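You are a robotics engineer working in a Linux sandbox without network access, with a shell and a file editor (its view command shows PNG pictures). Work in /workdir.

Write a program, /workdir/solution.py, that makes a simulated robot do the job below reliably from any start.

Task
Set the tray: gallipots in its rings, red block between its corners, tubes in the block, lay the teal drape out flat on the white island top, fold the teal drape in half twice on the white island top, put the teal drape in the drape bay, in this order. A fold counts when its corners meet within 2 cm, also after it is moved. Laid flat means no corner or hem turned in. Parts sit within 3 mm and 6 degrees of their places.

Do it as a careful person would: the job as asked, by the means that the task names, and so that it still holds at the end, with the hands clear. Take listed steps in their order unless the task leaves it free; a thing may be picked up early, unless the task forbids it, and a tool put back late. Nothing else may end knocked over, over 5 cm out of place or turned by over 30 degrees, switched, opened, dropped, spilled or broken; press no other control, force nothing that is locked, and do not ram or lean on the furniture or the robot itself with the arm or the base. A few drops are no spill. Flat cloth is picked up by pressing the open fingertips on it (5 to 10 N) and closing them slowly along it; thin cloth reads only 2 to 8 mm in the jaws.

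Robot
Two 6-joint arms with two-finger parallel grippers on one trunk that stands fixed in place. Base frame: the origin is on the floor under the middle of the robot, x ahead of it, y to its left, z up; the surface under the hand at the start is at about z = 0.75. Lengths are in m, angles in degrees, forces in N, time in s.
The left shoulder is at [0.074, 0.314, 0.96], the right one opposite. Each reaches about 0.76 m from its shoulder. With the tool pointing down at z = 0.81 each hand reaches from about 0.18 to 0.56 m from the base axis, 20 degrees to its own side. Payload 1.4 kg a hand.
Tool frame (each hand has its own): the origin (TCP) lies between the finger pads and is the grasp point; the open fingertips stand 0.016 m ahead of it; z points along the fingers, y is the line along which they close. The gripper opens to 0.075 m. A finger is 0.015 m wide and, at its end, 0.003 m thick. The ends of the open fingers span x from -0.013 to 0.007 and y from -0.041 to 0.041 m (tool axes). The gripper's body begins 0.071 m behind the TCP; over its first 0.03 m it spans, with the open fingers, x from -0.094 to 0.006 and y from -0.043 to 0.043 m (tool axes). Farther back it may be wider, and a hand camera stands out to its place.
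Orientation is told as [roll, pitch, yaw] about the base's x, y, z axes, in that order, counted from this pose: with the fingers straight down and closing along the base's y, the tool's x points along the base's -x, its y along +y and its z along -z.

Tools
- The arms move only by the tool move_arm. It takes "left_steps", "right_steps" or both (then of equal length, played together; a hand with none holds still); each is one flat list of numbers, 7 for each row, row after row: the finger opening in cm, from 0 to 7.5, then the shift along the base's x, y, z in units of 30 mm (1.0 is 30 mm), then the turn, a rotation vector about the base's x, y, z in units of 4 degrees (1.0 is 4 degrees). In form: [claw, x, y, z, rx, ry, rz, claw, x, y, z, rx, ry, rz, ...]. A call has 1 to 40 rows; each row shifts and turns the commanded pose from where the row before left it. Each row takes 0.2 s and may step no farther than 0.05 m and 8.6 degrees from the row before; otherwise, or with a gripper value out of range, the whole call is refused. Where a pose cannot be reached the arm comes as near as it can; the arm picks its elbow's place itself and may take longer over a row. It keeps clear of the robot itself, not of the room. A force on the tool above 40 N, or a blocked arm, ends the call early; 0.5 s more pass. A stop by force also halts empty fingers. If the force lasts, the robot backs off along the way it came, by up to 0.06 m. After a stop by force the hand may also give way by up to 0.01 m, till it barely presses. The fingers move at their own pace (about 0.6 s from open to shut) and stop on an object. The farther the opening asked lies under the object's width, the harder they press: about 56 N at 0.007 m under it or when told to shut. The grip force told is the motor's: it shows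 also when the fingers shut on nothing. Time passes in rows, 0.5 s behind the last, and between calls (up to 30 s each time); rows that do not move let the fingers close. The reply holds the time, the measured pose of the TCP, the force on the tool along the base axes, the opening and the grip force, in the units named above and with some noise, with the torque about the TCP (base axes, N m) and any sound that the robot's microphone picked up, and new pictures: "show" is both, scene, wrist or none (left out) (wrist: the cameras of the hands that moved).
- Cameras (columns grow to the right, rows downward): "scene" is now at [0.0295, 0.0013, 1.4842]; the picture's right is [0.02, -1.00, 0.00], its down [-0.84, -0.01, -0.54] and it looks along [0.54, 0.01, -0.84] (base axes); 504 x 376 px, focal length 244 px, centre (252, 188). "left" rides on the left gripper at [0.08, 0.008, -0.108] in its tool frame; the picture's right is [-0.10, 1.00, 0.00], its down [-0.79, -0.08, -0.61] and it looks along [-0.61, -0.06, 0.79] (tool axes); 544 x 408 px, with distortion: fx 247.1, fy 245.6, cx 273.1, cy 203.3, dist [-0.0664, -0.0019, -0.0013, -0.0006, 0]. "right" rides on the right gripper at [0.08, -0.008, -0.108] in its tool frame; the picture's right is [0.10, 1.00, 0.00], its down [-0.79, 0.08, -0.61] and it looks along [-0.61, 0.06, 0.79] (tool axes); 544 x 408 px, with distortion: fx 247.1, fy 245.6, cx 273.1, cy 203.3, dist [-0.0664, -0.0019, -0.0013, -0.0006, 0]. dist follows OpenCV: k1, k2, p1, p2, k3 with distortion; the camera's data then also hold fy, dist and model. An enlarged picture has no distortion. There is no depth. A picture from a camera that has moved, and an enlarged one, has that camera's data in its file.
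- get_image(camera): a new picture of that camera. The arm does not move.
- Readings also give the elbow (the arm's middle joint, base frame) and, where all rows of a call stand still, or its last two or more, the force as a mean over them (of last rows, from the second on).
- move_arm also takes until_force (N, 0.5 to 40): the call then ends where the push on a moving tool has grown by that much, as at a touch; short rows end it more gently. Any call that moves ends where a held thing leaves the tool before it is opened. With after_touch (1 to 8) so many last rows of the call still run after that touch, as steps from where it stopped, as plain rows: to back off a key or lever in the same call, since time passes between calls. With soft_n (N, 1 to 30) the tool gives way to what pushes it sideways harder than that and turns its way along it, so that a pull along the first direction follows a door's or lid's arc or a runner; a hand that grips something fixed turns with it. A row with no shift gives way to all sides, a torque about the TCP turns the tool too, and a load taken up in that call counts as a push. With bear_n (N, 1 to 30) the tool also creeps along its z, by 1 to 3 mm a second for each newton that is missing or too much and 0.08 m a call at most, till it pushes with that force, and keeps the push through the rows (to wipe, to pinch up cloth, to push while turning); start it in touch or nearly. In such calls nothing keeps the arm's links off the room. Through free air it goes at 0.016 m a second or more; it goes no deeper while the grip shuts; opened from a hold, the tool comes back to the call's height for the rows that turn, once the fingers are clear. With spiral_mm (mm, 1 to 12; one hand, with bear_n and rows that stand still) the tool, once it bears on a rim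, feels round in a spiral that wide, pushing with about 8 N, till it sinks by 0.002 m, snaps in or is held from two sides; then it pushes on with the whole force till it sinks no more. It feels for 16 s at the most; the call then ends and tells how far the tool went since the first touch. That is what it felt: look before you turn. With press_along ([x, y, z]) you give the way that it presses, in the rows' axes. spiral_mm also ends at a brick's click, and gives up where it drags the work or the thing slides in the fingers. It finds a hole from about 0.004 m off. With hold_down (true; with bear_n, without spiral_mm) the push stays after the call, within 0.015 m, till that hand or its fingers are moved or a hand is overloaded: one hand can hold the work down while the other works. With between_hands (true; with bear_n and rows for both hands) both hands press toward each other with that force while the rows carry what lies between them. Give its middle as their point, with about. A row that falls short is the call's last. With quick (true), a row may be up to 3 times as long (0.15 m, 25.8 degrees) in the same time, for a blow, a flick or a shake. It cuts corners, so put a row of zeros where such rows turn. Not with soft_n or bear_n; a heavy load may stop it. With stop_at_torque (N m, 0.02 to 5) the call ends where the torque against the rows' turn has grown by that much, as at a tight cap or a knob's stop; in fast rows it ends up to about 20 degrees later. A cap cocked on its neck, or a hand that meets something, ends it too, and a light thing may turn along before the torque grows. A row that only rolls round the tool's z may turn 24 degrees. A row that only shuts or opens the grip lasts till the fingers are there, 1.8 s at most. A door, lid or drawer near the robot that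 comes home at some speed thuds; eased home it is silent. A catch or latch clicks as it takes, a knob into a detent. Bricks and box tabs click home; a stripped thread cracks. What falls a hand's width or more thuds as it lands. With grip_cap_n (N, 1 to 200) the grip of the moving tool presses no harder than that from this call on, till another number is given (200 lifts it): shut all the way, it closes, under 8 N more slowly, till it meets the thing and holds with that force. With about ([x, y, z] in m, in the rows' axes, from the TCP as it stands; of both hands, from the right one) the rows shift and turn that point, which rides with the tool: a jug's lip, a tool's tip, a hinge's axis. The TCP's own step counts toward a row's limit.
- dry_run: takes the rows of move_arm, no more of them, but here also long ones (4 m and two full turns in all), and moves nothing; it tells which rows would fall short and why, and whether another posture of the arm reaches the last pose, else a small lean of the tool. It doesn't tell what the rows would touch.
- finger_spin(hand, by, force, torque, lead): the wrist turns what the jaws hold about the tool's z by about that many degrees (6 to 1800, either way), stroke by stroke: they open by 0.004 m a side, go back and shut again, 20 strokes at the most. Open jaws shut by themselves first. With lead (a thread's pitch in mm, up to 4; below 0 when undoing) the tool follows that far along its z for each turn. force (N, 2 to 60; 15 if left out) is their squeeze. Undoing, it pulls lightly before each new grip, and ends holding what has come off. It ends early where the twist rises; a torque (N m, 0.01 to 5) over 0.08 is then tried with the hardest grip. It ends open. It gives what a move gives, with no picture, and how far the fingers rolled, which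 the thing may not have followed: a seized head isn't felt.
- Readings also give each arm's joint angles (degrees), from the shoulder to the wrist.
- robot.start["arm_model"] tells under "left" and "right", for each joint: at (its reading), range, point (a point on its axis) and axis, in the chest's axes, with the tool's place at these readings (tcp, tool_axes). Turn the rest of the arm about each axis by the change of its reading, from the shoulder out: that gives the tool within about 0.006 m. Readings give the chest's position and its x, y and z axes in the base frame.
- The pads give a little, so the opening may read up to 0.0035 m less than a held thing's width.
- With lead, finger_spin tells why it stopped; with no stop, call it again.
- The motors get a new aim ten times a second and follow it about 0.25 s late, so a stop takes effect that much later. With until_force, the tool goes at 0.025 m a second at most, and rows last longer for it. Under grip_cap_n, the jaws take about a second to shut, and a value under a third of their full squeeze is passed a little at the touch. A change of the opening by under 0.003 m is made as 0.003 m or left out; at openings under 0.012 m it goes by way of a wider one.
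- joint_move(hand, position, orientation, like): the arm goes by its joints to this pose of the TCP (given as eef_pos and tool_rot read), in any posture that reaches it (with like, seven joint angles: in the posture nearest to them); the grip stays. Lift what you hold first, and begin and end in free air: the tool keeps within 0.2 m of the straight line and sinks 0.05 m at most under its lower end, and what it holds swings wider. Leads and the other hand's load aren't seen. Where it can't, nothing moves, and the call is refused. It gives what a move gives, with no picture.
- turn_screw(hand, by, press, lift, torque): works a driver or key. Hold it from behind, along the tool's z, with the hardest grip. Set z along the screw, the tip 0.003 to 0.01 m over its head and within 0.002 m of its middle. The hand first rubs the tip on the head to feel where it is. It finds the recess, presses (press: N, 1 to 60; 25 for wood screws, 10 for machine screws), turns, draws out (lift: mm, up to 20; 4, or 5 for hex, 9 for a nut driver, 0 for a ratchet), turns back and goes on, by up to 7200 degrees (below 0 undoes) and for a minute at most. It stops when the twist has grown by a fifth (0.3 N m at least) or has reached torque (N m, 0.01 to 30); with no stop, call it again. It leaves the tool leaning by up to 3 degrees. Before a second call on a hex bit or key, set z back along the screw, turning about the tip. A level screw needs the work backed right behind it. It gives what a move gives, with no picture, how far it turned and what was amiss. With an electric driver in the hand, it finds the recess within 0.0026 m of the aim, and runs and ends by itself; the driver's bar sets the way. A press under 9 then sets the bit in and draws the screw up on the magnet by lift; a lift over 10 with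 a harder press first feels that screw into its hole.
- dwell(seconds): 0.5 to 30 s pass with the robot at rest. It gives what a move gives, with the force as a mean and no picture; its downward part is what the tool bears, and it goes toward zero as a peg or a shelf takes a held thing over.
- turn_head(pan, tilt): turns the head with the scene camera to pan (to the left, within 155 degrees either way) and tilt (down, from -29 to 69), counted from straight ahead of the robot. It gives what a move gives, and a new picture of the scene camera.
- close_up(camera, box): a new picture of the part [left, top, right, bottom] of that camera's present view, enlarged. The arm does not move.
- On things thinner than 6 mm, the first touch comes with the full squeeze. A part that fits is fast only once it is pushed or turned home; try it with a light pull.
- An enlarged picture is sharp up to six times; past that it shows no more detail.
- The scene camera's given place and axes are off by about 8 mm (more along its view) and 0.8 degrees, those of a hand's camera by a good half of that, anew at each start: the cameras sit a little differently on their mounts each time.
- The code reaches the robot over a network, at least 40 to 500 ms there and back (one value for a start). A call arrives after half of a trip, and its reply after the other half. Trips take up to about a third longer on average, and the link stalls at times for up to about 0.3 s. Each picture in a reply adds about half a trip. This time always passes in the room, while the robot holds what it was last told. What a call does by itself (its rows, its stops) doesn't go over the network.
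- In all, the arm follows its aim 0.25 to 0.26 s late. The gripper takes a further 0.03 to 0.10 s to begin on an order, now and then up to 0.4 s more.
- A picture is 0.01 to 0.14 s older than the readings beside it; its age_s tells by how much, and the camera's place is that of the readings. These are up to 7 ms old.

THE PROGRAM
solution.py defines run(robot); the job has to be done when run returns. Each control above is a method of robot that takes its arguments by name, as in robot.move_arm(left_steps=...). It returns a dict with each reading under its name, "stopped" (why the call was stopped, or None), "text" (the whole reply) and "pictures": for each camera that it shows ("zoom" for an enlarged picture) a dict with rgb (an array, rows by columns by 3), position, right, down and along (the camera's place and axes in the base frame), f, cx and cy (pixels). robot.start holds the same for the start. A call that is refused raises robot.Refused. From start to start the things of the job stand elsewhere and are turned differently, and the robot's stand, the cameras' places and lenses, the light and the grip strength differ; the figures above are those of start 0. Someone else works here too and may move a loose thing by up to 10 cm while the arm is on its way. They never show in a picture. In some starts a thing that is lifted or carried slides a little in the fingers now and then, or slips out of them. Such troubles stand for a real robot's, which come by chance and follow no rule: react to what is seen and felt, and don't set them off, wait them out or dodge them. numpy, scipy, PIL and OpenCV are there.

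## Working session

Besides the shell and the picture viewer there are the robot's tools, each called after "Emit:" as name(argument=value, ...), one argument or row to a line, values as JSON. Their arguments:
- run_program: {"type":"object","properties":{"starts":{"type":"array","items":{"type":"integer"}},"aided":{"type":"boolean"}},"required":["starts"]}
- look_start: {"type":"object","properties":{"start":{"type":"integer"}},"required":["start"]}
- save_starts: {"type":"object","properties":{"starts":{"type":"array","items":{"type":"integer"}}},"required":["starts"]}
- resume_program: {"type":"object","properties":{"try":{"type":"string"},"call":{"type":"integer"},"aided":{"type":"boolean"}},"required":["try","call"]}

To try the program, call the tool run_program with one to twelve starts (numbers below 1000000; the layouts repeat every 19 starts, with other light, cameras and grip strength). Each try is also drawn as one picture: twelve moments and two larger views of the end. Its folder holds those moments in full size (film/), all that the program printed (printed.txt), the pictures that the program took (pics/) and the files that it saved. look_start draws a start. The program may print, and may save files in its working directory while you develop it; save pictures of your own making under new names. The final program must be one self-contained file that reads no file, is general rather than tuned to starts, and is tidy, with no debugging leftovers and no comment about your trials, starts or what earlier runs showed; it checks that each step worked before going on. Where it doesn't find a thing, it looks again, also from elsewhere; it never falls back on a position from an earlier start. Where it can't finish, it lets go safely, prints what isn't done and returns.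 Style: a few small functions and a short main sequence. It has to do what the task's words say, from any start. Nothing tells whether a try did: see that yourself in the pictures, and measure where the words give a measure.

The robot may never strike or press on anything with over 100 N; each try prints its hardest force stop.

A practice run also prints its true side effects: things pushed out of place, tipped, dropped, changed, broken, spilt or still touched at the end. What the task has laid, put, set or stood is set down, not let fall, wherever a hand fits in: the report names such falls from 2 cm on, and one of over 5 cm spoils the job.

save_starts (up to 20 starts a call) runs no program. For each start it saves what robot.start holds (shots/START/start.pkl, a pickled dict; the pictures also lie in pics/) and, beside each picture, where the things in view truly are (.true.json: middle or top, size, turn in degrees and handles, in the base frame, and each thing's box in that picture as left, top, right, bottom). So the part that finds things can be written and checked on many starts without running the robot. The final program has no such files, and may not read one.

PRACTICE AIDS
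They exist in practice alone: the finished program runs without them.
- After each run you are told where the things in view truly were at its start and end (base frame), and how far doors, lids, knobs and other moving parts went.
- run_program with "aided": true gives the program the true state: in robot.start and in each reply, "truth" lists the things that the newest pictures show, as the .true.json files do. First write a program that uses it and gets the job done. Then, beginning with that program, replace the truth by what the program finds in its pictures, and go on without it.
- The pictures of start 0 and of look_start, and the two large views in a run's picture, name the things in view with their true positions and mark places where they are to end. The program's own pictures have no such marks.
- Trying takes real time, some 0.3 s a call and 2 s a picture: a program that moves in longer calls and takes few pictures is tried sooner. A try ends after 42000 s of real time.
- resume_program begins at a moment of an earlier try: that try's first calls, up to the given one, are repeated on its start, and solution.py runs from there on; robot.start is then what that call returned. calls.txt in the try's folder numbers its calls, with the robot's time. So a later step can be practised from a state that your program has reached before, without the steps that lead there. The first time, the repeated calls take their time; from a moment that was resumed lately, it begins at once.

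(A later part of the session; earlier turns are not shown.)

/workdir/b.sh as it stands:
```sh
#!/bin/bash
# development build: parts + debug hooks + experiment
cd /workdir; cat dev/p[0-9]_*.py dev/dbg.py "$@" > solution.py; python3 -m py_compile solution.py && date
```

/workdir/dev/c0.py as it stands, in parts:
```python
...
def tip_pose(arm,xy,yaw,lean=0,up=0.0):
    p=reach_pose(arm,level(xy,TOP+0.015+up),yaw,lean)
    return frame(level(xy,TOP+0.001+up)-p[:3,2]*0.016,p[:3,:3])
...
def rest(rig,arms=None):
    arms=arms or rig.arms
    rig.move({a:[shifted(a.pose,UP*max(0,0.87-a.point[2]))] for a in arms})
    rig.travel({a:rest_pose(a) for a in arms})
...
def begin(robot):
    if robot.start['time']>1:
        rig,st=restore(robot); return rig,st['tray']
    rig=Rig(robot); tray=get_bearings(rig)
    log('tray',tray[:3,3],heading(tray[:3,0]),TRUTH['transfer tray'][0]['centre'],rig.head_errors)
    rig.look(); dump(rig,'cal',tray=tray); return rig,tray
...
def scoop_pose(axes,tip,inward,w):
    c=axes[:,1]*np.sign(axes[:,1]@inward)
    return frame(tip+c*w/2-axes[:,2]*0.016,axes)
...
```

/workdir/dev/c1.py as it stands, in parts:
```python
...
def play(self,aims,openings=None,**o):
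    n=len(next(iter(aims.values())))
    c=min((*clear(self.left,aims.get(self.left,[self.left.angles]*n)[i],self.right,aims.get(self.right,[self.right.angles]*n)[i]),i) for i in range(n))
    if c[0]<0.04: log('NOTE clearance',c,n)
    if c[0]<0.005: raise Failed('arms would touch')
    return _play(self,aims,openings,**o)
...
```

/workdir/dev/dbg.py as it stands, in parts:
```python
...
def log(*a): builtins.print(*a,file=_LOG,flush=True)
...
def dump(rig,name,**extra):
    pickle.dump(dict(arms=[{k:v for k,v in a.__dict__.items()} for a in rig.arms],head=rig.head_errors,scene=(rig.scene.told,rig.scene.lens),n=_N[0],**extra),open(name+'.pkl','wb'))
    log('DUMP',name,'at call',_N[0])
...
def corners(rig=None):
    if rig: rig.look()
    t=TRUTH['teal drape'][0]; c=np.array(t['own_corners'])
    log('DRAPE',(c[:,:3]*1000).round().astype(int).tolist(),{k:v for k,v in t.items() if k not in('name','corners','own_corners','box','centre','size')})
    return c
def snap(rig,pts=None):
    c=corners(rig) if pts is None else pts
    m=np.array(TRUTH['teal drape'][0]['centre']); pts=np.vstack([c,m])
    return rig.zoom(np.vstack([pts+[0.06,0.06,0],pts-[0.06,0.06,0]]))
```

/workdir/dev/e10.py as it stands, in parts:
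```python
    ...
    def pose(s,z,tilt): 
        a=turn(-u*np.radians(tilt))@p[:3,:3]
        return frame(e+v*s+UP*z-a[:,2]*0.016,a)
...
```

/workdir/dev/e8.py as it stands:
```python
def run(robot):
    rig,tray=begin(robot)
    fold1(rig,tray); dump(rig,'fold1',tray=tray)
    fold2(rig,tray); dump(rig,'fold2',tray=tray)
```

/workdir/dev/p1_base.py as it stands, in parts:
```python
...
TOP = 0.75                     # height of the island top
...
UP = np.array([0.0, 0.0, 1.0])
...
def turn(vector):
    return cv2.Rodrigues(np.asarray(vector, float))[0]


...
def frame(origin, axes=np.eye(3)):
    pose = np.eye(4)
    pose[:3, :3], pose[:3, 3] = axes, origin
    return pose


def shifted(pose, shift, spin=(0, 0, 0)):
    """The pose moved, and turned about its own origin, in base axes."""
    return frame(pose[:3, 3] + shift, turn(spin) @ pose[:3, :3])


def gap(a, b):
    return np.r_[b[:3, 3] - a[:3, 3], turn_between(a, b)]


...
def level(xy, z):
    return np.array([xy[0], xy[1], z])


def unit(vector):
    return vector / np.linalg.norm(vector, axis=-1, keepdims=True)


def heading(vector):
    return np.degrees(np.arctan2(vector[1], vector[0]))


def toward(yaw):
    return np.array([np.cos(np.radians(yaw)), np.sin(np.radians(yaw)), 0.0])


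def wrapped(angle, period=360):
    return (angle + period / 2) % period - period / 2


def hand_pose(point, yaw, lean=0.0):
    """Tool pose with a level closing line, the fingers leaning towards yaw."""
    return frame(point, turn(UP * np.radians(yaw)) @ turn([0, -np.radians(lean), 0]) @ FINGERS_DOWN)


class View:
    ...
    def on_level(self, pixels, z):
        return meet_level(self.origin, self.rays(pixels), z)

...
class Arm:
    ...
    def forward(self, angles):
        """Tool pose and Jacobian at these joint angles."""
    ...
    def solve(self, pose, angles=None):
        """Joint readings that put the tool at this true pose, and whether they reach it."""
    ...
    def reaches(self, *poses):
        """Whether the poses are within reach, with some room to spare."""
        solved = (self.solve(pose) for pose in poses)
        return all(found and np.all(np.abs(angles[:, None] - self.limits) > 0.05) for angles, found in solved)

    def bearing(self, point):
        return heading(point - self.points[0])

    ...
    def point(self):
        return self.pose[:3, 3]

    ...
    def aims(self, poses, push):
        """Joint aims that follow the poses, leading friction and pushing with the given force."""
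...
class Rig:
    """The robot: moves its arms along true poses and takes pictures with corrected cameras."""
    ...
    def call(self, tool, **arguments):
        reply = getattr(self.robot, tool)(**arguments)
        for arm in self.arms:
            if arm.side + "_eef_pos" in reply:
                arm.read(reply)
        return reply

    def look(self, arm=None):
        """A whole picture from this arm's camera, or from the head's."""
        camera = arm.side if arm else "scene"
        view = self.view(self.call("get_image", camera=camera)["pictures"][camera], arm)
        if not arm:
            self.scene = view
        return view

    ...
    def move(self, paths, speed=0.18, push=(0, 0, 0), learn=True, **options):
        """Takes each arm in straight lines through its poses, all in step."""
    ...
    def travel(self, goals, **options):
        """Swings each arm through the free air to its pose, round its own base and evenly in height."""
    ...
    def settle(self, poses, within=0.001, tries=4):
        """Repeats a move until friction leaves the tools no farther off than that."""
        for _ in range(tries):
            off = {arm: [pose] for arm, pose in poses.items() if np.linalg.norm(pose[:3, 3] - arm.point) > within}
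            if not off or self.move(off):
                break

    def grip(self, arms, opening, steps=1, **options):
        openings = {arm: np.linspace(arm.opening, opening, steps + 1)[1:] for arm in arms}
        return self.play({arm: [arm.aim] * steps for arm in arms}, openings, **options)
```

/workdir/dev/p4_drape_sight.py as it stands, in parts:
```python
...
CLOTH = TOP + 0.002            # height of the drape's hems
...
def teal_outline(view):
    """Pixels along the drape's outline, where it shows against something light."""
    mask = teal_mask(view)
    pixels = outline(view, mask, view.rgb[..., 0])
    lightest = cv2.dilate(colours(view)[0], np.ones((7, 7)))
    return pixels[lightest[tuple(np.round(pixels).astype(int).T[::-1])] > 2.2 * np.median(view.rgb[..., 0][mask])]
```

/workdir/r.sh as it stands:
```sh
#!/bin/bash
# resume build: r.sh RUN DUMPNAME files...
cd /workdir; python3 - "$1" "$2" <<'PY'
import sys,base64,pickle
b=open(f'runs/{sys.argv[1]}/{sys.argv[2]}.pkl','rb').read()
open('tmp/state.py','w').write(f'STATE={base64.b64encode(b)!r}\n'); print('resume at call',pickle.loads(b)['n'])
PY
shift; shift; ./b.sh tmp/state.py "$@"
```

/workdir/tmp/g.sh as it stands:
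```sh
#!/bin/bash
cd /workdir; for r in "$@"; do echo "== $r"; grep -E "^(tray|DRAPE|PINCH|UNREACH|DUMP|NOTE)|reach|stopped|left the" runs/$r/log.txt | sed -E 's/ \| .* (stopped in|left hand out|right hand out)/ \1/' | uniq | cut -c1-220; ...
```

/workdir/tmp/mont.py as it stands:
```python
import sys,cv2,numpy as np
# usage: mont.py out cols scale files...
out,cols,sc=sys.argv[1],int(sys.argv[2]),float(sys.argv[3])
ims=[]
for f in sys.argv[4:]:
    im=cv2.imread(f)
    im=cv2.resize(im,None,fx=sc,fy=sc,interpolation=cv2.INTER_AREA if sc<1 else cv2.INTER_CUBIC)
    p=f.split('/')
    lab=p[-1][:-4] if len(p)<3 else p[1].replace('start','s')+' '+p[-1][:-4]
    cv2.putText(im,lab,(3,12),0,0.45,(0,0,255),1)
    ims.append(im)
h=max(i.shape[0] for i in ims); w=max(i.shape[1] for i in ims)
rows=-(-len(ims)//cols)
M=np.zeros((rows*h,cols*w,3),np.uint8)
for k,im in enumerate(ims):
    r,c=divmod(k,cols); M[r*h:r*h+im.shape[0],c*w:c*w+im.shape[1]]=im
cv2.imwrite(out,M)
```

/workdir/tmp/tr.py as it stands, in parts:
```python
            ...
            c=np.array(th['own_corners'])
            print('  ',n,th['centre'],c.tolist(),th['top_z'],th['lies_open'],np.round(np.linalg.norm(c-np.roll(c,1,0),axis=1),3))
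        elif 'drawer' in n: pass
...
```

Emit:
resume_program(
  try="012_start14",
  call=69,
  aided=true,
)

```text
start 14: the program crashed; ended at 173 s after 24 calls; force stops 0; side effects: et drape is still touched; picture: runs/022_start14/film.png
truly, at the start (base frame, m): steel gallipot middle [0.297, 0.261, 0.765], turned -72.0 degrees; steel gallipot middle [0.381, 0.255, 0.765], turned 105.0 degrees; red tube block middle [0.491, 0.275, 0.764], turned -83.0 degrees; flushing tube middle [0.564, 0.294, 0.794], turned -93.0 degrees; flushing tube middle [0.608, 0.292, 0.794], turned -93.0 degrees; teal drape middle [0.379, -0.332, 0.756], its own corners [[0.26, -0.202, 0.751], [0.279, -0.554, 0.751], [0.473, -0.445, 0.751], [0.458, -0.109, 0.751]], 47% lying open; white island top top [0.475, -0.265, 0.75], turned -90.0 degrees; drape bay top [0.486, 0.08, 0.754], turned -90.0 degrees; transfer tray middle [0.428, 0.08, 0.76], turned -90.0 degrees; island labels drawer middle [0.36, 0.015, 0.617], slid to 0.0 (shut 0.0, open 0.361); white tube stand middle [0.586, 0.293, 0.763], turned -93.0 degrees
truly, at the end (base frame, m): steel gallipot middle [0.297, 0.261, 0.765], turned -72.0 degrees; steel gallipot middle [0.381, 0.255, 0.765], turned 105.0 degrees; red tube block middle [0.491, 0.275, 0.764], turned -83.0 degrees; flushing tube middle [0.564, 0.294, 0.794], turned -93.0 degrees; flushing tube middle [0.608, 0.292, 0.794], turned -93.0 degrees; teal drape middle [0.41, -0.214, 0.76], its own corners [[0.503, -0.076, 0.751], [0.486, -0.414, 0.771], [0.485, -0.135, 0.781], [0.508, -0.082, 0.753]], 38% lying open; white island top top [0.475, -0.265, 0.75], turned -90.0 degrees; drape bay top [0.486, 0.08, 0.754], turned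 -90.0 degrees; transfer tray middle [0.428, 0.08, 0.76], turned -90.0 degrees; island labels drawer middle [0.36, 0.015, 0.617], slid to 0.0 (shut 0.0, open 0.361); island fourth cable flap middle [0.808, -0.112, 0.742], turned to -0.0 degrees (shut 0.0, open 95.0)
truly, parts that move: island labels drawer slides from 0 (shut) to 361 (open) mm: 0 at the start, 0 to 0 on the way, 0 at the end; island denuding drawer slides from 0 (shut) to 361 (open) mm: 0 at the start, 0 to 0 on the way, 0 at the end; island blocks drawer slides from 0 (shut) to 361 (open) mm: 0 at the start, 0 to 0 on the way, 0 at the end; island fourth cable flap turns from 0 (shut) to 95 (open) degrees: -0 at the start, -0 to -0 on the way, -0 at the end
Traceback (most recent call last):
  File "solution.py", line 931, in run
    rig.move({R:[pose(s,z,tilt)]},speed=0.1); snap(rig)
    ~~~~~~~~^^^^^^^^^^^^^^^^^^^^^^^^^^^^^^^^
  File "solution.py", line 332, in move
    stopped = self.play({arm: arm.aims(poses[arm], np.array(push)) for arm in paths}, **options)
                              ~~~~~~~~^^^^^^^^^^^^^^^^^^^^^^^^^^^^
  File "solution.py", line 236, in aims
    raise Failed(f"a place is out of the {self.side} arm's reach")
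<run_path>.Failed: a place is out of the right arm's reach
```

```bash
cd /workdir; tmp/g.sh 022_start14 | sed "s/'top_z'//; s/'lies_open'//"; python3 tmp/mont.py tmp/m.png 4 0.85 $(ls runs/022_start14/pics/*zoom.png | tail -8)
```

```text
== 022_start14
DRAPE [[502, -70, 751], [496, -425, 751], [502, -429, 752], [503, -75, 753]] {: 0.778, : 0.51}
NOTE edge right 132 0.0023602808425267005
PINCH scoop 0.04 [0.0019]
DRAPE [[503, -76, 751], [487, -431, 751], [477, -435, 763], [508, -82, 753]] {: 0.785, : 0.5}
DUMP held at call 81
DRAPE [[503, -76, 751], [487, -431, 751], [468, -407, 819], [508, -82, 753]] {: 0.824, : 0.48}
DRAPE [[503, -76, 751], [487, -431, 751], [474, -347, 833], [508, -82, 753]] {: 0.847, : 0.47}
DRAPE [[503, -76, 751], [486, -431, 751], [489, -245, 810], [508, -82, 753]] {: 0.833, : 0.44}
DRAPE [[503, -76, 751], [486, -414, 771], [485, -135, 781], [508, -82, 753]] {: 0.81, : 0.38}
```

View /workdir/tmp/m.png

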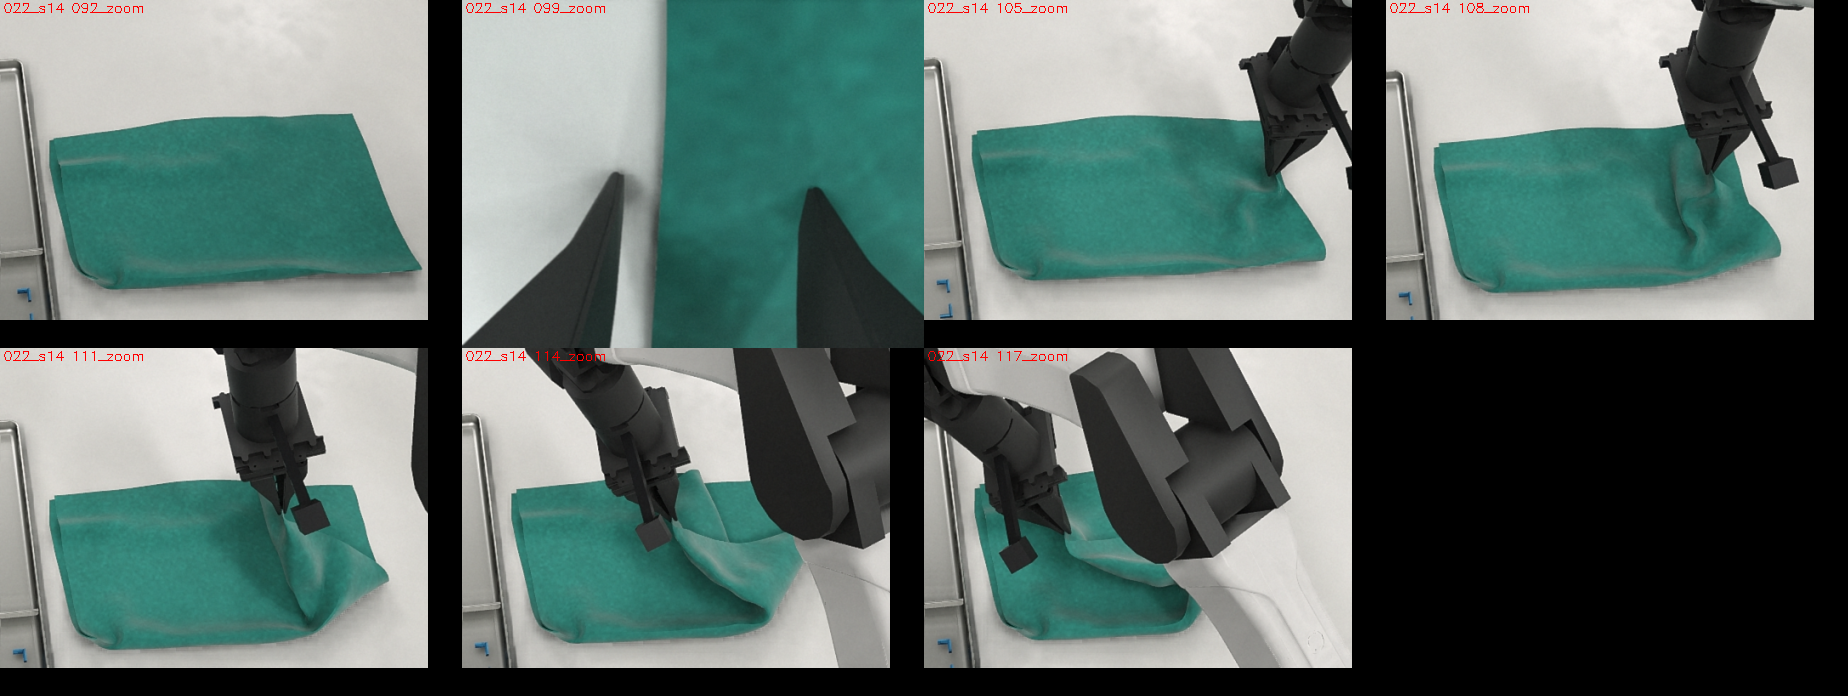

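```bash
cd /workdir
cat > dev/e11.py <<'E'
def tryscoop(rig,a,e,n,tilt,force,opening,out=0.006,end_tilt=None,steps=5):
    yaw=a.bearing(e)+wrapped(heading(n)+90-a.bearing(e),180)
    base=hand_pose([0,0,0],yaw,0)[:3,:3]
    def ax(t): return turn(np.cross(n,UP)*np.radians(t))@base
    tip=level(e-n*out,TOP); a.opening=opening
    rig.travel({a:shifted(scoop_pose(ax(tilt),tip,n,opening),UP*0.06)})
    v=rig.look(a); q=v.on_level(teal_outline(v),CLOTH+0.001)-e; t=np.cross(UP,n)
    d=(q@n)[(np.abs(q@t)<0.04)&(np.abs(q@n)<0.04)]; tip=tip+n*np.median(d)
    p=scoop_pose(ax(tilt),tip,n,opening)
    rig.move({a:[shifted(p,UP*0.012)]},speed=0.1); rig.settle({a:shifted(p,UP*0.006)},0.0015,2)
    rig.move({a:[p]},speed=0.03,push=-UP*force)
    log('NOTE scoop',tilt,end_tilt,force,opening,'roll',np.degrees(np.arcsin(a.pose[2,1]*np.sign(a.pose[:3,1]@n))).round(1),'z',a.point[2].round(4),a.force)
    rig.call('close_up',camera=a.side,box=[185,100,365,235])
    ops=np.r_[np.linspace(opening,0.012,steps)[1:],0]; ts=np.linspace(tilt,tilt if end_tilt is None else end_tilt,steps+1)[1:]
    path=[scoop_pose(ax(t),tip+n*(opening-w),n,w) for w,t in zip(np.maximum(ops,0.004),ts)]
    if rig.play({a:a.aims(path,-UP*force)},{a:ops}): rig.grip([a],0)
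    rig.move({a:[shifted(path[-1],UP*0.03)]},speed=0.05,learn=False)
    log('PINCH',a.width); rig.call('close_up',camera=a.side,box=[155,50,395,230])
    rig.move({a:[shifted(path[-1],UP*0.003-n*0.012)]},speed=0.05,learn=False)
    rig.play({a:a.aims([shifted(path[-1],UP*0.003-n*s) for s in (0.018,0.03)],np.zeros(3))},{a:[0.02,0.05]})
    rig.move({a:[shifted(a.pose,UP*0.06)]},speed=0.1)
def trycorner(rig,a,c,n,force,opening=0.06,inside=0.018,steps=5):
    p=tip_pose(a,c+n*inside,heading(n)); a.opening=opening
    rig.travel({a:shifted(p,UP*0.06)})
    v=rig.look(a); q=v.on_level(teal_outline(v),CLOTH+0.001)-c; q=q[np.linalg.norm(q[:,:2],axis=1)<0.05]
    sh=q[(q@n).argmin()]; log('NOTE corner off',sh); p=shifted(p,level(sh,0))
    rig.move({a:[shifted(p,UP*0.012)]},speed=0.1); rig.settle({a:shifted(p,UP*0.006)},0.0015,2)
    rig.move({a:[p]},speed=0.03,push=-UP*force)
    rig.call('close_up',camera=a.side,box=[185,100,365,235])
    ops=np.r_[np.linspace(opening,0.012,steps)[1:],0]
    if rig.play({a:[a.aim]*len(ops)},{a:ops}): rig.grip([a],0)
    rig.move({a:[shifted(p,UP*0.03)]},speed=0.05,learn=False)
    log('PINCH corner',force,inside,a.width); rig.call('close_up',camera=a.side,box=[155,50,395,230]); corners(rig)
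    rig.move({a:[shifted(p,UP*0.004)]},speed=0.05,learn=False); rig.grip([a],opening,2)
    rig.move({a:[shifted(a.pose,UP*0.06)]},speed=0.1); corners(rig)
def run(robot):
    rig,tray=begin(robot)
    L,R=rig.arms
    A,B,C,D=corners()
    ml,mr=(A+D)/2,(B+C)/2; v=unit(level(ml-mr,0)); u=np.cross(v,UP)
    trycorner(rig,R,level(mr,TOP),unit(v-u),5)
    trycorner(rig,R,level(ml,TOP),unit(-v-u),8)
    for s,tilt,et,force,op in [(0.09,2.5,None,10,0.045),(0.18,3,10,10,0.045),(0.27,0,None,18,0.045)]:
        tryscoop(rig,R,level(mr+v*s,TOP),-u,tilt,force,op,end_tilt=et)
    tryscoop(rig,R,level(mr-u*0.1,TOP),v,3,18,0.045)
    rest(rig,[R]); snap(rig)
E
./r.sh 012_start14 fold1 dev/c0.py dev/c1.py dev/e11.py
```

```text
resume at call 69
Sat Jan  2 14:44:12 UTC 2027
```

Emit:
resume_program(
  try="012_start14",
  call=69,
  aided=true,
)

```text
start 14: the program ran to its end; ended at 280 s after 83 calls; force stops 1, the hardest at 43 N; side effects: none; picture: runs/023_start14/film.png
truly, at the start (base frame, m): steel gallipot middle [0.297, 0.261, 0.765], turned -72.0 degrees; steel gallipot middle [0.381, 0.255, 0.765], turned 105.0 degrees; red tube block middle [0.491, 0.275, 0.764], turned -83.0 degrees; flushing tube middle [0.564, 0.294, 0.794], turned -93.0 degrees; flushing tube middle [0.608, 0.292, 0.794], turned -93.0 degrees; teal drape middle [0.379, -0.332, 0.756], its own corners [[0.26, -0.202, 0.751], [0.279, -0.554, 0.751], [0.473, -0.445, 0.751], [0.458, -0.109, 0.751]], 47% lying open; white island top top [0.475, -0.265, 0.75], turned -90.0 degrees; drape bay top [0.486, 0.08, 0.754], turned -90.0 degrees; transfer tray middle [0.428, 0.08, 0.76], turned -90.0 degrees; island labels drawer middle [0.36, 0.015, 0.617], slid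 to 0.0 (shut 0.0, open 0.361); white tube stand middle [0.586, 0.293, 0.763], turned -93.0 degrees
truly, at the end (base frame, m): steel gallipot middle [0.297, 0.261, 0.765], turned -72.0 degrees; steel gallipot middle [0.381, 0.255, 0.765], turned 105.0 degrees; red tube block middle [0.491, 0.275, 0.764], turned -83.0 degrees; flushing tube middle [0.564, 0.294, 0.794], turned -93.0 degrees; flushing tube middle [0.608, 0.292, 0.794], turned -93.0 degrees; teal drape middle [0.431, -0.272, 0.754], its own corners [[0.532, -0.093, 0.751], [0.516, -0.444, 0.751], [0.511, -0.452, 0.757], [0.529, -0.106, 0.755]], 49% lying open; white island top top [0.475, -0.265, 0.75], turned -90.0 degrees; drape bay top [0.486, 0.08, 0.754], turned -90.0 degrees; island denuding drawer middle [0.36, -0.595, 0.617], slid to 0.0 (shut 0.0, open 0.361)
truly, parts that move: island labels drawer slides from 0 (shut) to 361 (open) mm: 0 at the start, 0 to 0 on the way, 0 at the end; island denuding drawer slides from 0 (shut) to 361 (open) mm: 0 at the start, 0 to 0 on the way, 0 at the end; island third cable flap turns from 0 (shut) to 95 (open) degrees: -0 at the start, -0 to -0 on the way, -0 at the end; island blocks drawer slides from 0 (shut) to 361 (open) mm: 0 at the start, 0 to 0 on the way, 0 at the end; island fourth cable flap turns from 0 (shut) to 95 (open) degrees: -0 at the start, -0 to -0 on the way, -0 at the end
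```

```bash
cd /workdir; tmp/g.sh 023_start14 | sed "s/'top_z'//; s/'lies_open'//"; python3 tmp/mont.py tmp/m.png 4 0.75 $(ls runs/023_start14/pics/*zoom.png | tail -n +2)
```

```text
== 023_start14
DRAPE [[502, -70, 751], [496, -425, 751], [502, -429, 752], [503, -75, 753]] {: 0.778, : 0.51}
NOTE corner off [-0.0037  0.0052  0.003 ]
PINCH corner 5 0.018 0.0035
DRAPE [[510, -86, 751], [496, -423, 789], [491, -421, 809], [518, -94, 753]] {: 0.809, : 0.46}
DRAPE [[510, -87, 751], [506, -438, 752], [497, -445, 758], [518, -94, 753]] {: 0.778, : 0.5}
NOTE corner off [ 0.0086 -0.013   0.003 ]
PINCH corner 8 0.018 0.0035
DRAPE [[512, -95, 793], [511, -434, 751], [507, -439, 754], [504, -105, 784]] {: 0.8, : 0.49}
DRAPE [[519, -85, 755], [510, -435, 751], [507, -440, 754], [521, -96, 763]] {: 0.777, : 0.51}
#104 move_arm t=214.7 stopped in row 2 (right hand): the force on the tool passed its limit at 43 N (the readings are from after the stop); the commanded pose is now the measured one
NOTE scoop 2.5 None 10 0.045 roll 3.6 z 0.763 [1.7 0.4 0.2]
PINCH 0.0026
NOTE scoop 3 10 10 0.045 roll 3.5 z 0.761 [-4.3  0.5 11.7]
PINCH 0.0029
NOTE scoop 0 None 18 0.045 roll 1.4 z 0.7612 [ 0.6  1.4 17. ]
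PINCH 0.0022
NOTE scoop 3 None 18 0.045 roll 3.2 z 0.7612 [-2.1  2.5 17. ]
PINCH 0.0032
DRAPE [[532, -93, 751], [516, -444, 751], [511, -452, 757], [529, -106, 755]] {: 0.778, : 0.49}
```

View /workdir/tmp/m.png

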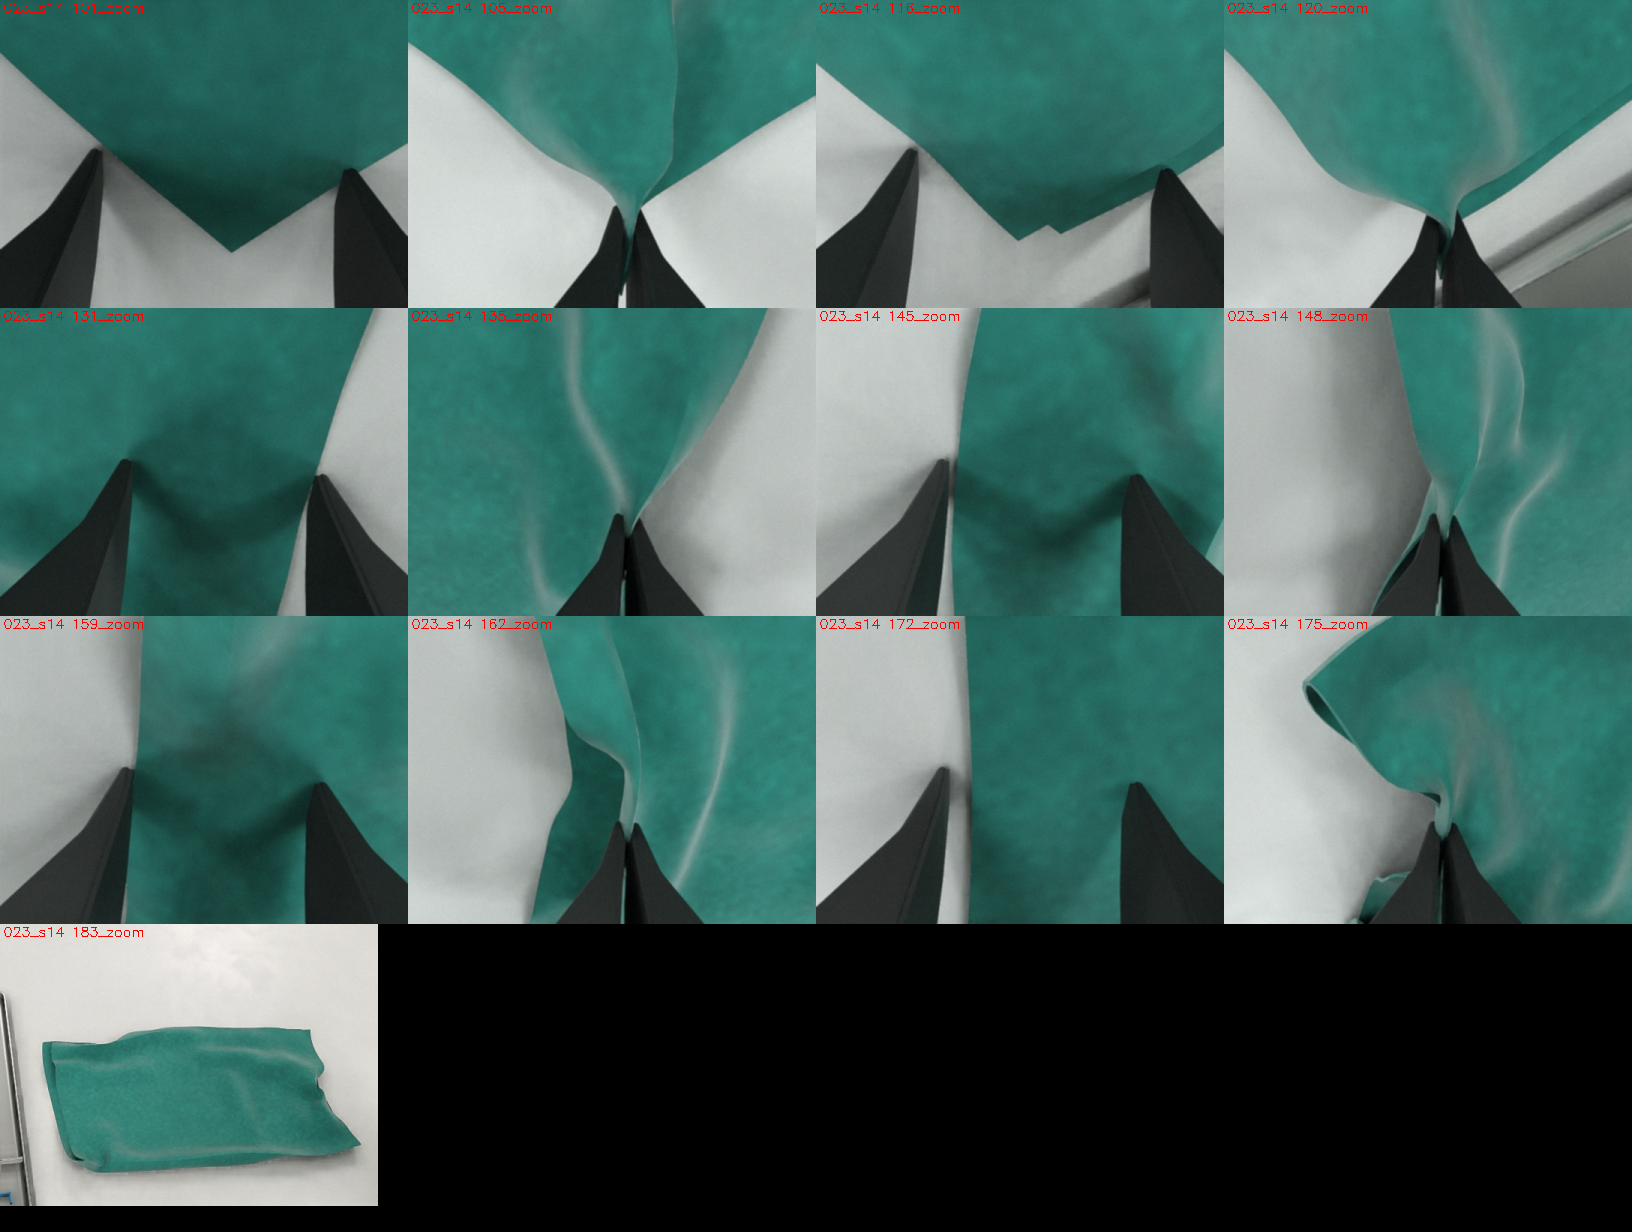

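```bash
cd /workdir
grep -E "^#(10[0-6]) " runs/023_start14/log.txt | cut -c1-250
```

```text
#100 move_arm t=210.6 | r n=25 at [ 0.4815 -0.3367  0.8244] err [-2.5  0.2 -2.6][-0.1 -0.2  1.  -0.6 -0.  -0.1] F[-2.2 -0.8 -0.2] w=0.0454 g=0.1 
#101 get_image t=None {'camera': 'right'} taken
#102 move_arm t=212.5 | r n=3 at [ 0.4917 -0.3366  0.7791] err [-1.6  0.4  0.1][ 0.  -0.1  0.1  0.3 -0.   0.1] F[-4.9  0.7  0.8] w=0.0454 g=0.0 
#103 move_arm t=213.5 | r n=1 at [ 0.4926 -0.3358  0.7732] err [-0.7  1.1  0.2][ 0.1 -0.1  0.2 -0.  -0.1  0. ] F[-2.9  0.9  2.5] w=0.0454 g=0.0 
#104 move_arm t=214.7 | r n=2 at [ 0.4882 -0.3373  0.763 ] err [-5.1 -0.3 -4. ][-0.   0.3  0.4  0.4  0.4  0. ] F[1.7 0.4 0.2] w=0.0454 g=0.1  stops so far: 1, the hardest at 43 N stopped in row 2 (right hand): the force on the tool passed its limit a
#105 close_up t=None {'camera': 'right', 'box': [185, 100, 365, 235]}
#106 move_arm t=216.9 | r n=5 at [ 0.4839 -0.3392  0.7612] err [11.1 -2.6 -4.8][ 0.1  0.6 -0.1 -3.   0.4  0.4] F[ 7.2 -0.2  5.8] w=0.0026 g=10.4  stops so far: 1, the hardest at 43 N
```

```bash
cd /workdir
cat > dev/c2.py <<'E'
def tips_at(point,yaw,lean):
    p=hand_pose(point,yaw,lean); return shifted(p,-p[:3,2]*0.016)
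def press(rig,poses,force):
    rig.move({a:[shifted(p,UP*0.012)] for a,p in poses.items()},speed=0.1)
    aims={a:sum((a.aims([shifted(p,UP*z)],-UP*f) for z,f in [(0.009,0),(0.006,0),(0.003,0),(0,0),(0,force/3),(0,force*2/3),(0,force)]),[]) for a,p in poses.items()}
    rig.play(aims)
def corner_grip(rig,grips,force=6,opening=0.06,inside=0.018):
    poses={}
    for a,(c,n,lean) in grips.items():
        yaw=a.bearing(c)+wrapped(heading(n)-a.bearing(c),180)
        poses[a]=tips_at(level(c+n*inside,TOP),yaw,lean); a.opening=opening
        rig.travel({a:shifted(poses[a],UP*0.06)})
    for a,(c,n,lean) in grips.items():
        v=rig.look(a); q=v.on_level(teal_outline(v),CLOTH+0.001)-c; q=q[np.linalg.norm(q[:,:2],axis=1)<0.05]
        sh=q[(q@n).argmin()]; log('NOTE corner off',a.side,sh); poses[a]=shifted(poses[a],level(sh,0)); OFF[a]=level(sh,0)
    press(rig,poses,force)
    arms=list(grips)
    for a in arms: rig.call('close_up',camera=a.side,box=[155,50,395,230])
    ops=[0.04,0.025,0.012,0]
    if rig.play({a:[a.aim]*len(ops) for a in arms},{a:ops for a in arms}): rig.grip(arms,0)
    rig.move({a:[shifted(p,UP*0.02)] for a,p in poses.items()},speed=0.05,learn=False)
    log('PINCH',[a.width for a in arms])
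    for a in arms: rig.call('close_up',camera=a.side,box=[155,50,395,230])
    return poses
OFF={}
def held_pose(arm,tip,axes):
    b=arm.bearing(tip)
    for l in np.arange(0,70,3):
        A=turn(-toward(b+90)*np.radians(l))@axes; p=frame(tip-A[:,2]*0.016,A)
        if arm.reaches(p) and (arm.solve(p)[0][2]>np.radians(45) or A[2,2]>-0.68): return p
    log('UNREACHABLE held',arm.side,tip); return p
def tip_of(pose): return pose[:3,3]+pose[:3,2]*0.016
def carry2(rig,paths,axes,speed=0.12,step=0.04):
    last={a:tip_of(a.pose) for a in paths}; poses={a:[] for a in paths}
    for i in range(len(next(iter(paths.values())))):
        n=max(1,int(np.ceil(max(np.linalg.norm(paths[a][i]-last[a]) for a in paths)/step)))
        for a in paths:
            poses[a]+=[held_pose(a,q,axes[a]) for q in np.linspace(last[a],paths[a][i],n+1)[1:]]; last[a]=paths[a][i]
    return rig.move(poses,speed=speed)
def fold(rig,tray,name,grips,way,height,targets,short=0.018):
    poses=corner_grip(rig,grips); P={a:tip_of(p) for a,p in poses.items()}; ax={a:p[:3,:3] for a,p in poses.items()}
    carry2(rig,{a:[P[a]+UP*height] for a in P},ax)
    snap(rig); T=targets(corners()); side=unit(level(P[rig.left]-P[rig.right],0))
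    mid=sum(T.values())/2+sum(OFF.values())/2; across=unit(level(T[rig.left]-T[rig.right],0)); way=np.cross(across,UP)*np.sign(np.cross(across,UP)@way)
    span=np.linalg.norm(P[rig.left]-P[rig.right])
    Q={a:level(mid+across*span/2*s-way*short,TOP) for a,s in zip(rig.arms,(1,-1))}
    carry2(rig,{a:[Q[a]-way*0.13+UP*min(height,0.14),Q[a]-way*0.04+UP*0.05,Q[a]+UP*0.012] for a in P},ax)
    dump(rig,name+'_end',tray=tray,way=way); snap(rig)
    let_go(rig,way)
def let_go(rig,way):
    for a in rig.arms: rig.call('close_up',camera=a.side,box=[125,30,425,255])
    rig.grip(rig.arms,0.06,1)
    rig.move({a:[shifted(a.pose,-a.pose[:3,2]*0.06+UP*0.02)] for a in rig.arms},speed=0.08)
    for a in rig.arms[::-1]: rest(rig,[a])
    snap(rig)
def fold1(rig,tray):
    L,R=rig.arms; A,B,C,D=corners(); v=unit(level(A-B,0)); u=np.cross(v,UP)
    fold(rig,tray,'fold1',{L:(A,unit(u-v),25),R:(B,unit(u+v),0)},u,0.14,lambda c:{L:c[3],R:c[2]})
def fold2(rig,tray):
    L,R=rig.arms; A,B,C,D=corners(); ml,mr=(A+D)/2,(B+C)/2; v=unit(level(ml-mr,0)); u=np.cross(v,UP)
    fold(rig,tray,'fold2',{L:(ml-u*0.195,unit(u-v),30),R:(ml,unit(-u-v),15)},-v,0.21,lambda c:{L:(c[1]+c[2])/2-u*0.195,R:(c[1]+c[2])/2})
E
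./r.sh 012_start14 flat dev/c0.py dev/c1.py dev/c2.py dev/e8.py
```

```text
resume at call 47
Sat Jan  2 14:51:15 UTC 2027
```

Emit:
resume_program(
  try="012_start14",
  call=47,
  aided=true,
)

```text
start 14: the program crashed; ended at 175 s after 44 calls; force stops 0; side effects: none; picture: runs/024_start14/film.png
truly, at the start (base frame, m): steel gallipot middle [0.297, 0.261, 0.765], turned -72.0 degrees; steel gallipot middle [0.381, 0.255, 0.765], turned 105.0 degrees; red tube block middle [0.491, 0.275, 0.764], turned -83.0 degrees; flushing tube middle [0.564, 0.294, 0.794], turned -93.0 degrees; flushing tube middle [0.608, 0.292, 0.794], turned -93.0 degrees; teal drape middle [0.379, -0.332, 0.756], its own corners [[0.26, -0.202, 0.751], [0.279, -0.554, 0.751], [0.473, -0.445, 0.751], [0.458, -0.109, 0.751]], 47% lying open; white island top top [0.475, -0.265, 0.75], turned -90.0 degrees; drape bay top [0.486, 0.08, 0.754], turned -90.0 degrees; transfer tray middle [0.428, 0.08, 0.76], turned -90.0 degrees; island labels drawer middle [0.36, 0.015, 0.617], slid to 0.0 (shut 0.0, open 0.361); white tube stand middle [0.586, 0.293, 0.763], turned -93.0 degrees
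truly, at the end (base frame, m): steel gallipot middle [0.297, 0.261, 0.765], turned -72.0 degrees; steel gallipot middle [0.381, 0.255, 0.765], turned 105.0 degrees; red tube block middle [0.491, 0.275, 0.764], turned -83.0 degrees; flushing tube middle [0.564, 0.294, 0.794], turned -93.0 degrees; flushing tube middle [0.608, 0.292, 0.794], turned -93.0 degrees; teal drape middle [0.429, -0.257, 0.751], its own corners [[0.232, -0.075, 0.751], [0.217, -0.421, 0.751], [0.627, -0.437, 0.751], [0.633, -0.081, 0.752]], 100% lying open; white island top top [0.475, -0.265, 0.75], turned -90.0 degrees; drape bay top [0.486, 0.08, 0.754], turned -90.0 degrees; transfer tray middle [0.428, 0.08, 0.76], turned -90.0 degrees; island labels drawer middle [0.36, 0.015, 0.617], slid to 0.0 (shut 0.0, open 0.361); island fourth cable flap middle [0.808, -0.112, 0.742], turned to -0.0 degrees (shut 0.0, open 95.0)
truly, parts that move: island labels drawer slides from 0 (shut) to 361 (open) mm: 0 at the start, 0 to 0 on the way, 0 at the end; island denuding drawer slides from 0 (shut) to 361 (open) mm: 0 at the start, 0 to 0 on the way, 0 at the end; island tissue drawer slides from 0 (shut) to 361 (open) mm: 0 at the start, 0 to 0 on the way, 0 at the end; island blocks drawer slides from 0 (shut) to 361 (open) mm: 0 at the start, 0 to 0 on the way, 0 at the end; island fourth cable flap turns from 0 (shut) to 95 (open) degrees: -0 at the start, -0 to -0 on the way, -0 at the end; island third cable flap turns from 0 (shut) to 95 (open) degrees: -0 at the start, -0 to -0 on the way, -0 at the end
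Traceback (most recent call last):
  File "solution.py", line 982, in run
    fold2(rig,tray); dump(rig,'fold2',tray=tray)
    ~~~~~^^^^^^^^^^
  File "solution.py", line 978, in fold2
    fold(rig,tray,'fold2',{L:(ml-u*0.195,unit(u-v),30),R:(ml,unit(-u-v),15)},-v,0.21,lambda c:{L:(c[1]+c[2])/2-u*0.195,R:(c[1]+c[2])/2})
    ~~~~^^^^^^^^^^^^^^^^^^^^^^^^^^^^^^^^^^^^^^^^^^^^^^^^^^^^^^^^^^^^^^^^^^^^^^^^^^^^^^^^^^^^^^^^^^^^^^^^^^^^^^^^^^^^^^^^^^^^^^^^^^^^^^^^
  File "solution.py", line 964, in fold
    carry2(rig,{a:[Q[a]-way*0.13+UP*min(height,0.14),Q[a]-way*0.04+UP*0.05,Q[a]+UP*0.012] for a in P},ax)
    ~~~~~~^^^^^^^^^^^^^^^^^^^^^^^^^^^^^^^^^^^^^^^^^^^^^^^^^^^^^^^^^^^^^^^^^^^^^^^^^^^^^^^^^^^^^^^^^^^^^^^
  File "solution.py", line 956, in carry2
    return rig.move(poses,speed=speed)
           ~~~~~~~~^^^^^^^^^^^^^^^^^^^
  File "solution.py", line 332, in move
    stopped = self.play({arm: arm.aims(poses[arm], np.array(push)) for arm in paths}, **options)
  File "solution.py", line 856, in play
    if c[0]<0.005: raise Failed('arms would touch')
                   ^^^^^^^^^^^^^^^^^^^^^^^^^^^^^^^^
<run_path>.Failed: arms would touch
```

```bash
cd /workdir; tmp/g.sh 024_start14 | sed "s/'top_z'//; s/'lies_open'//"; python3 tmp/mont.py tmp/m.png 5 0.7 $(ls runs/024_start14/pics/*zoom.png | tail -n +2)
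```

```text
== 024_start14
DRAPE [[232, -75, 751], [222, -424, 751], [627, -436, 751], [634, -81, 752]] {: 0.759, : 0.99}
NOTE corner off left [-0.0028  0.0005  0.002 ]
NOTE corner off right [-0.0058  0.0036  0.002 ]
#53 move_arm t=118.7 left hand out of reach, approached as far as the arm can: row 2 (row 2: the arm would meet the robot's body; short by 0.014 m and 0.0 degrees)
#54 move_arm t=119.7 left hand out of reach, approached as far as the arm can: row 1 (row 1: the arm would meet the robot's body; short by 0.041 m and 1.0 degrees)
#58 move_arm t=123.9 left hand out of reach, approached as far as the arm can: row 1 (row 1: the arm would meet the robot's body; short by 0.017 m and 1.0 degrees)
PINCH [0.0, 0.0]
DRAPE [[232, -75, 751], [217, -421, 751], [627, -436, 751], [634, -81, 752]] {: 0.759, : 1.0}
DUMP fold1_end at call 64
DRAPE [[232, -75, 751], [217, -421, 751], [627, -436, 751], [635, -83, 752]] {: 0.759, : 1.0}
DRAPE [[232, -75, 751], [217, -421, 751], [627, -437, 751], [633, -81, 752]] {: 0.759, : 1.0}
DUMP fold1 at call 76
DRAPE [[232, -75, 751], [217, -421, 751], [627, -437, 751], [633, -81, 752]] {: 0.759, : 1.0}
NOTE corner off left [-0.0084 -0.0017  0.0015]
NOTE corner off right [ 0.0495 -0.0016  0.0015]
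#81 move_arm t=165.3 left hand out of reach, approached as far as the arm can: row 1 (row 1: the arm would meet the robot's body; short by 0.008 m and 0.0 degrees)
#82 move_arm t=166.4 left hand out of reach, approached as far as the arm can: row 1 (row 1: the arm would meet the robot's body; short by 0.024 m and 0.0 degrees)
#86 move_arm t=170.6 left hand out of reach, approached as far as the arm can: row 1 (row 1: the arm would meet the robot's body; short by 0.012 m and 0.0 degrees)
PINCH [0.0, 0.0]
DRAPE [[232, -75, 751], [217, -421, 751], [627, -437, 751], [633, -81, 752]] {: 0.759, : 1.0}
NOTE clearance (-0.031, 'w1', 'up', 15) 24
```

View /workdir/tmp/m.png

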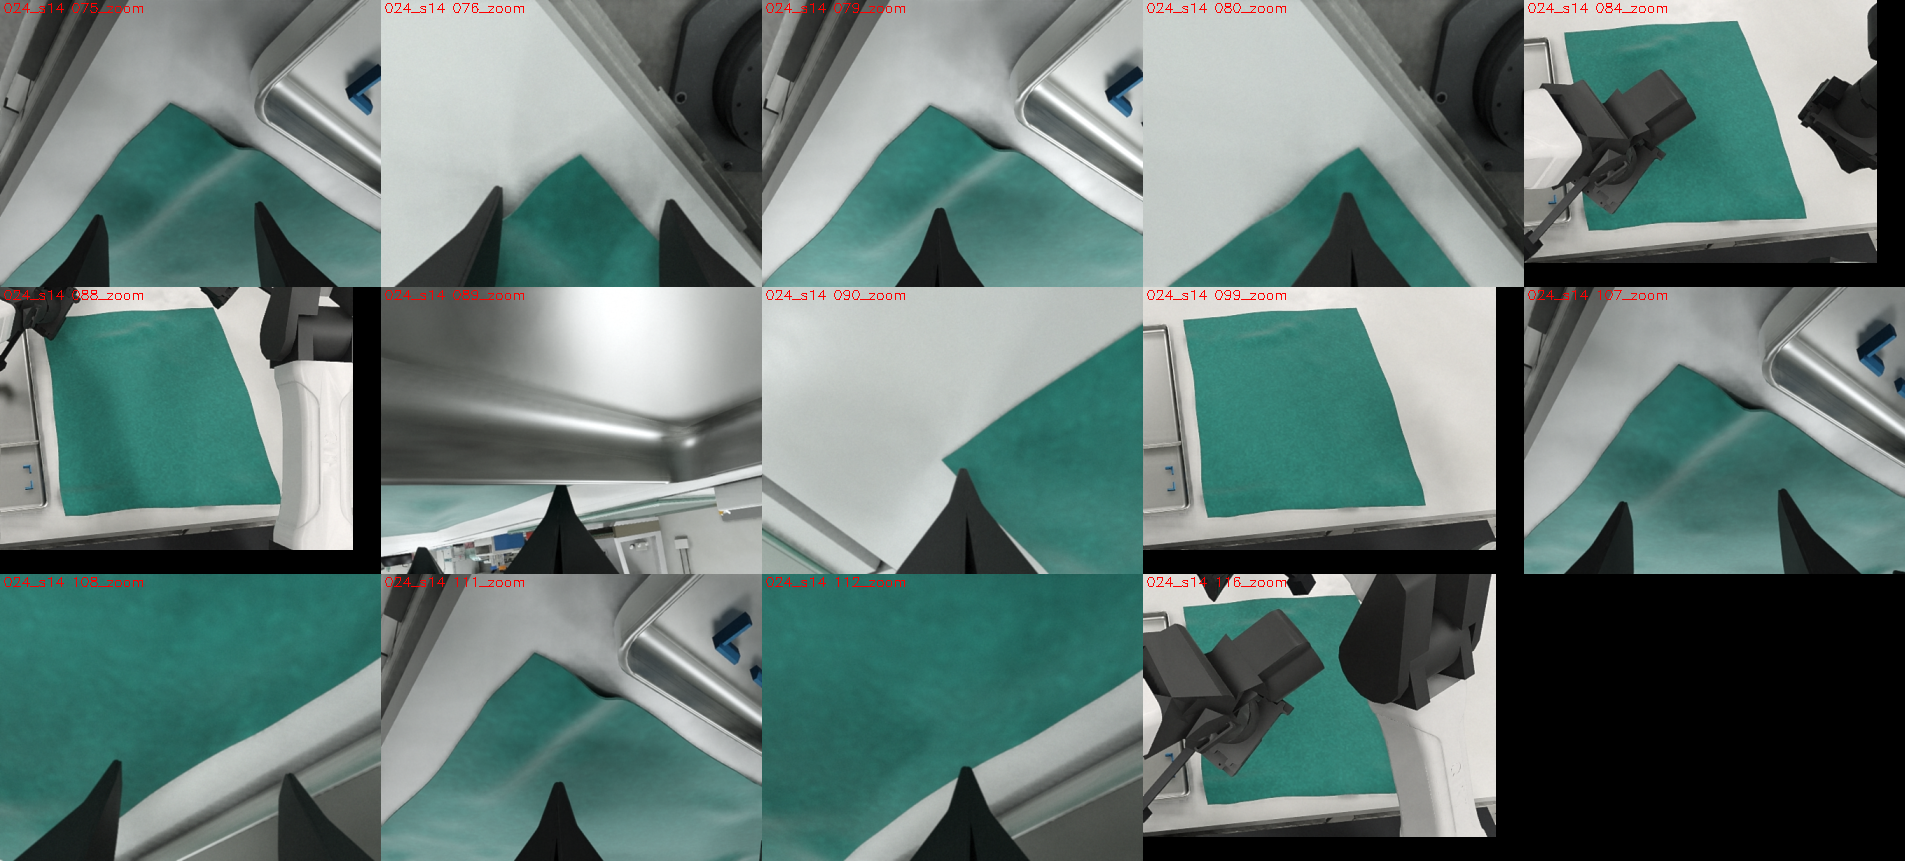

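```bash
cd /workdir && cat > dev/e12.py <<'E'
import re
def run(robot):
    rig=Rig(robot); out=[]
    rng=np.random.default_rng(1)
    first=True
    for arm in rig.arms[::-1]:
      s=np.sign(arm.points[0,1])
      for y in (0.1,0.0,-0.1,-0.2,-0.3,-0.4,-0.45) if s<0 else (0.3,0.1,0,-0.1,-0.2):
        for z in (0.77,0.85,0.97):
          for yaw,lean in ((0,0),(0,25),(45*-s,0),(45*-s,25),(90*-s,0),(90*-s,25),(90*s,0)):
            xs=np.arange(0.34,0.1,-0.01)
            poses=[hand_pose([x,y,z],yaw,lean) for x in xs]
            ok=[arm.solve(p)[1] for p in poses[:12]]
            if not any(ok): continue
            k=ok.index(True); poses=poses[k:]
            q=arm.solve(poses[0])[0]; path=[arm.forward(a)[0] for a in np.linspace(arm.angles,q,6)[1:-1]]+poses
            last=arm.told; rows=[]
            for p in path:
                g=gap(last,p); rows+=[7.5,*(g[:3]/0.03),*(np.degrees(g[3:])/4)]; last=p
            try: r=robot.dry_run(**{arm.side+'_steps':rows})
            except robot.Refused as e: log('refused',e); continue
            if first or rng.random()<0.02: log(r['text'][:600]); first=False
            out.append((arm.side,y,z,yaw,lean,path,r['text']))
    pickle.dump(out,open('dry.pkl','wb'))
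E
./b.sh dev/e12.py
```

```text
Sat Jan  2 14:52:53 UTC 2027
```

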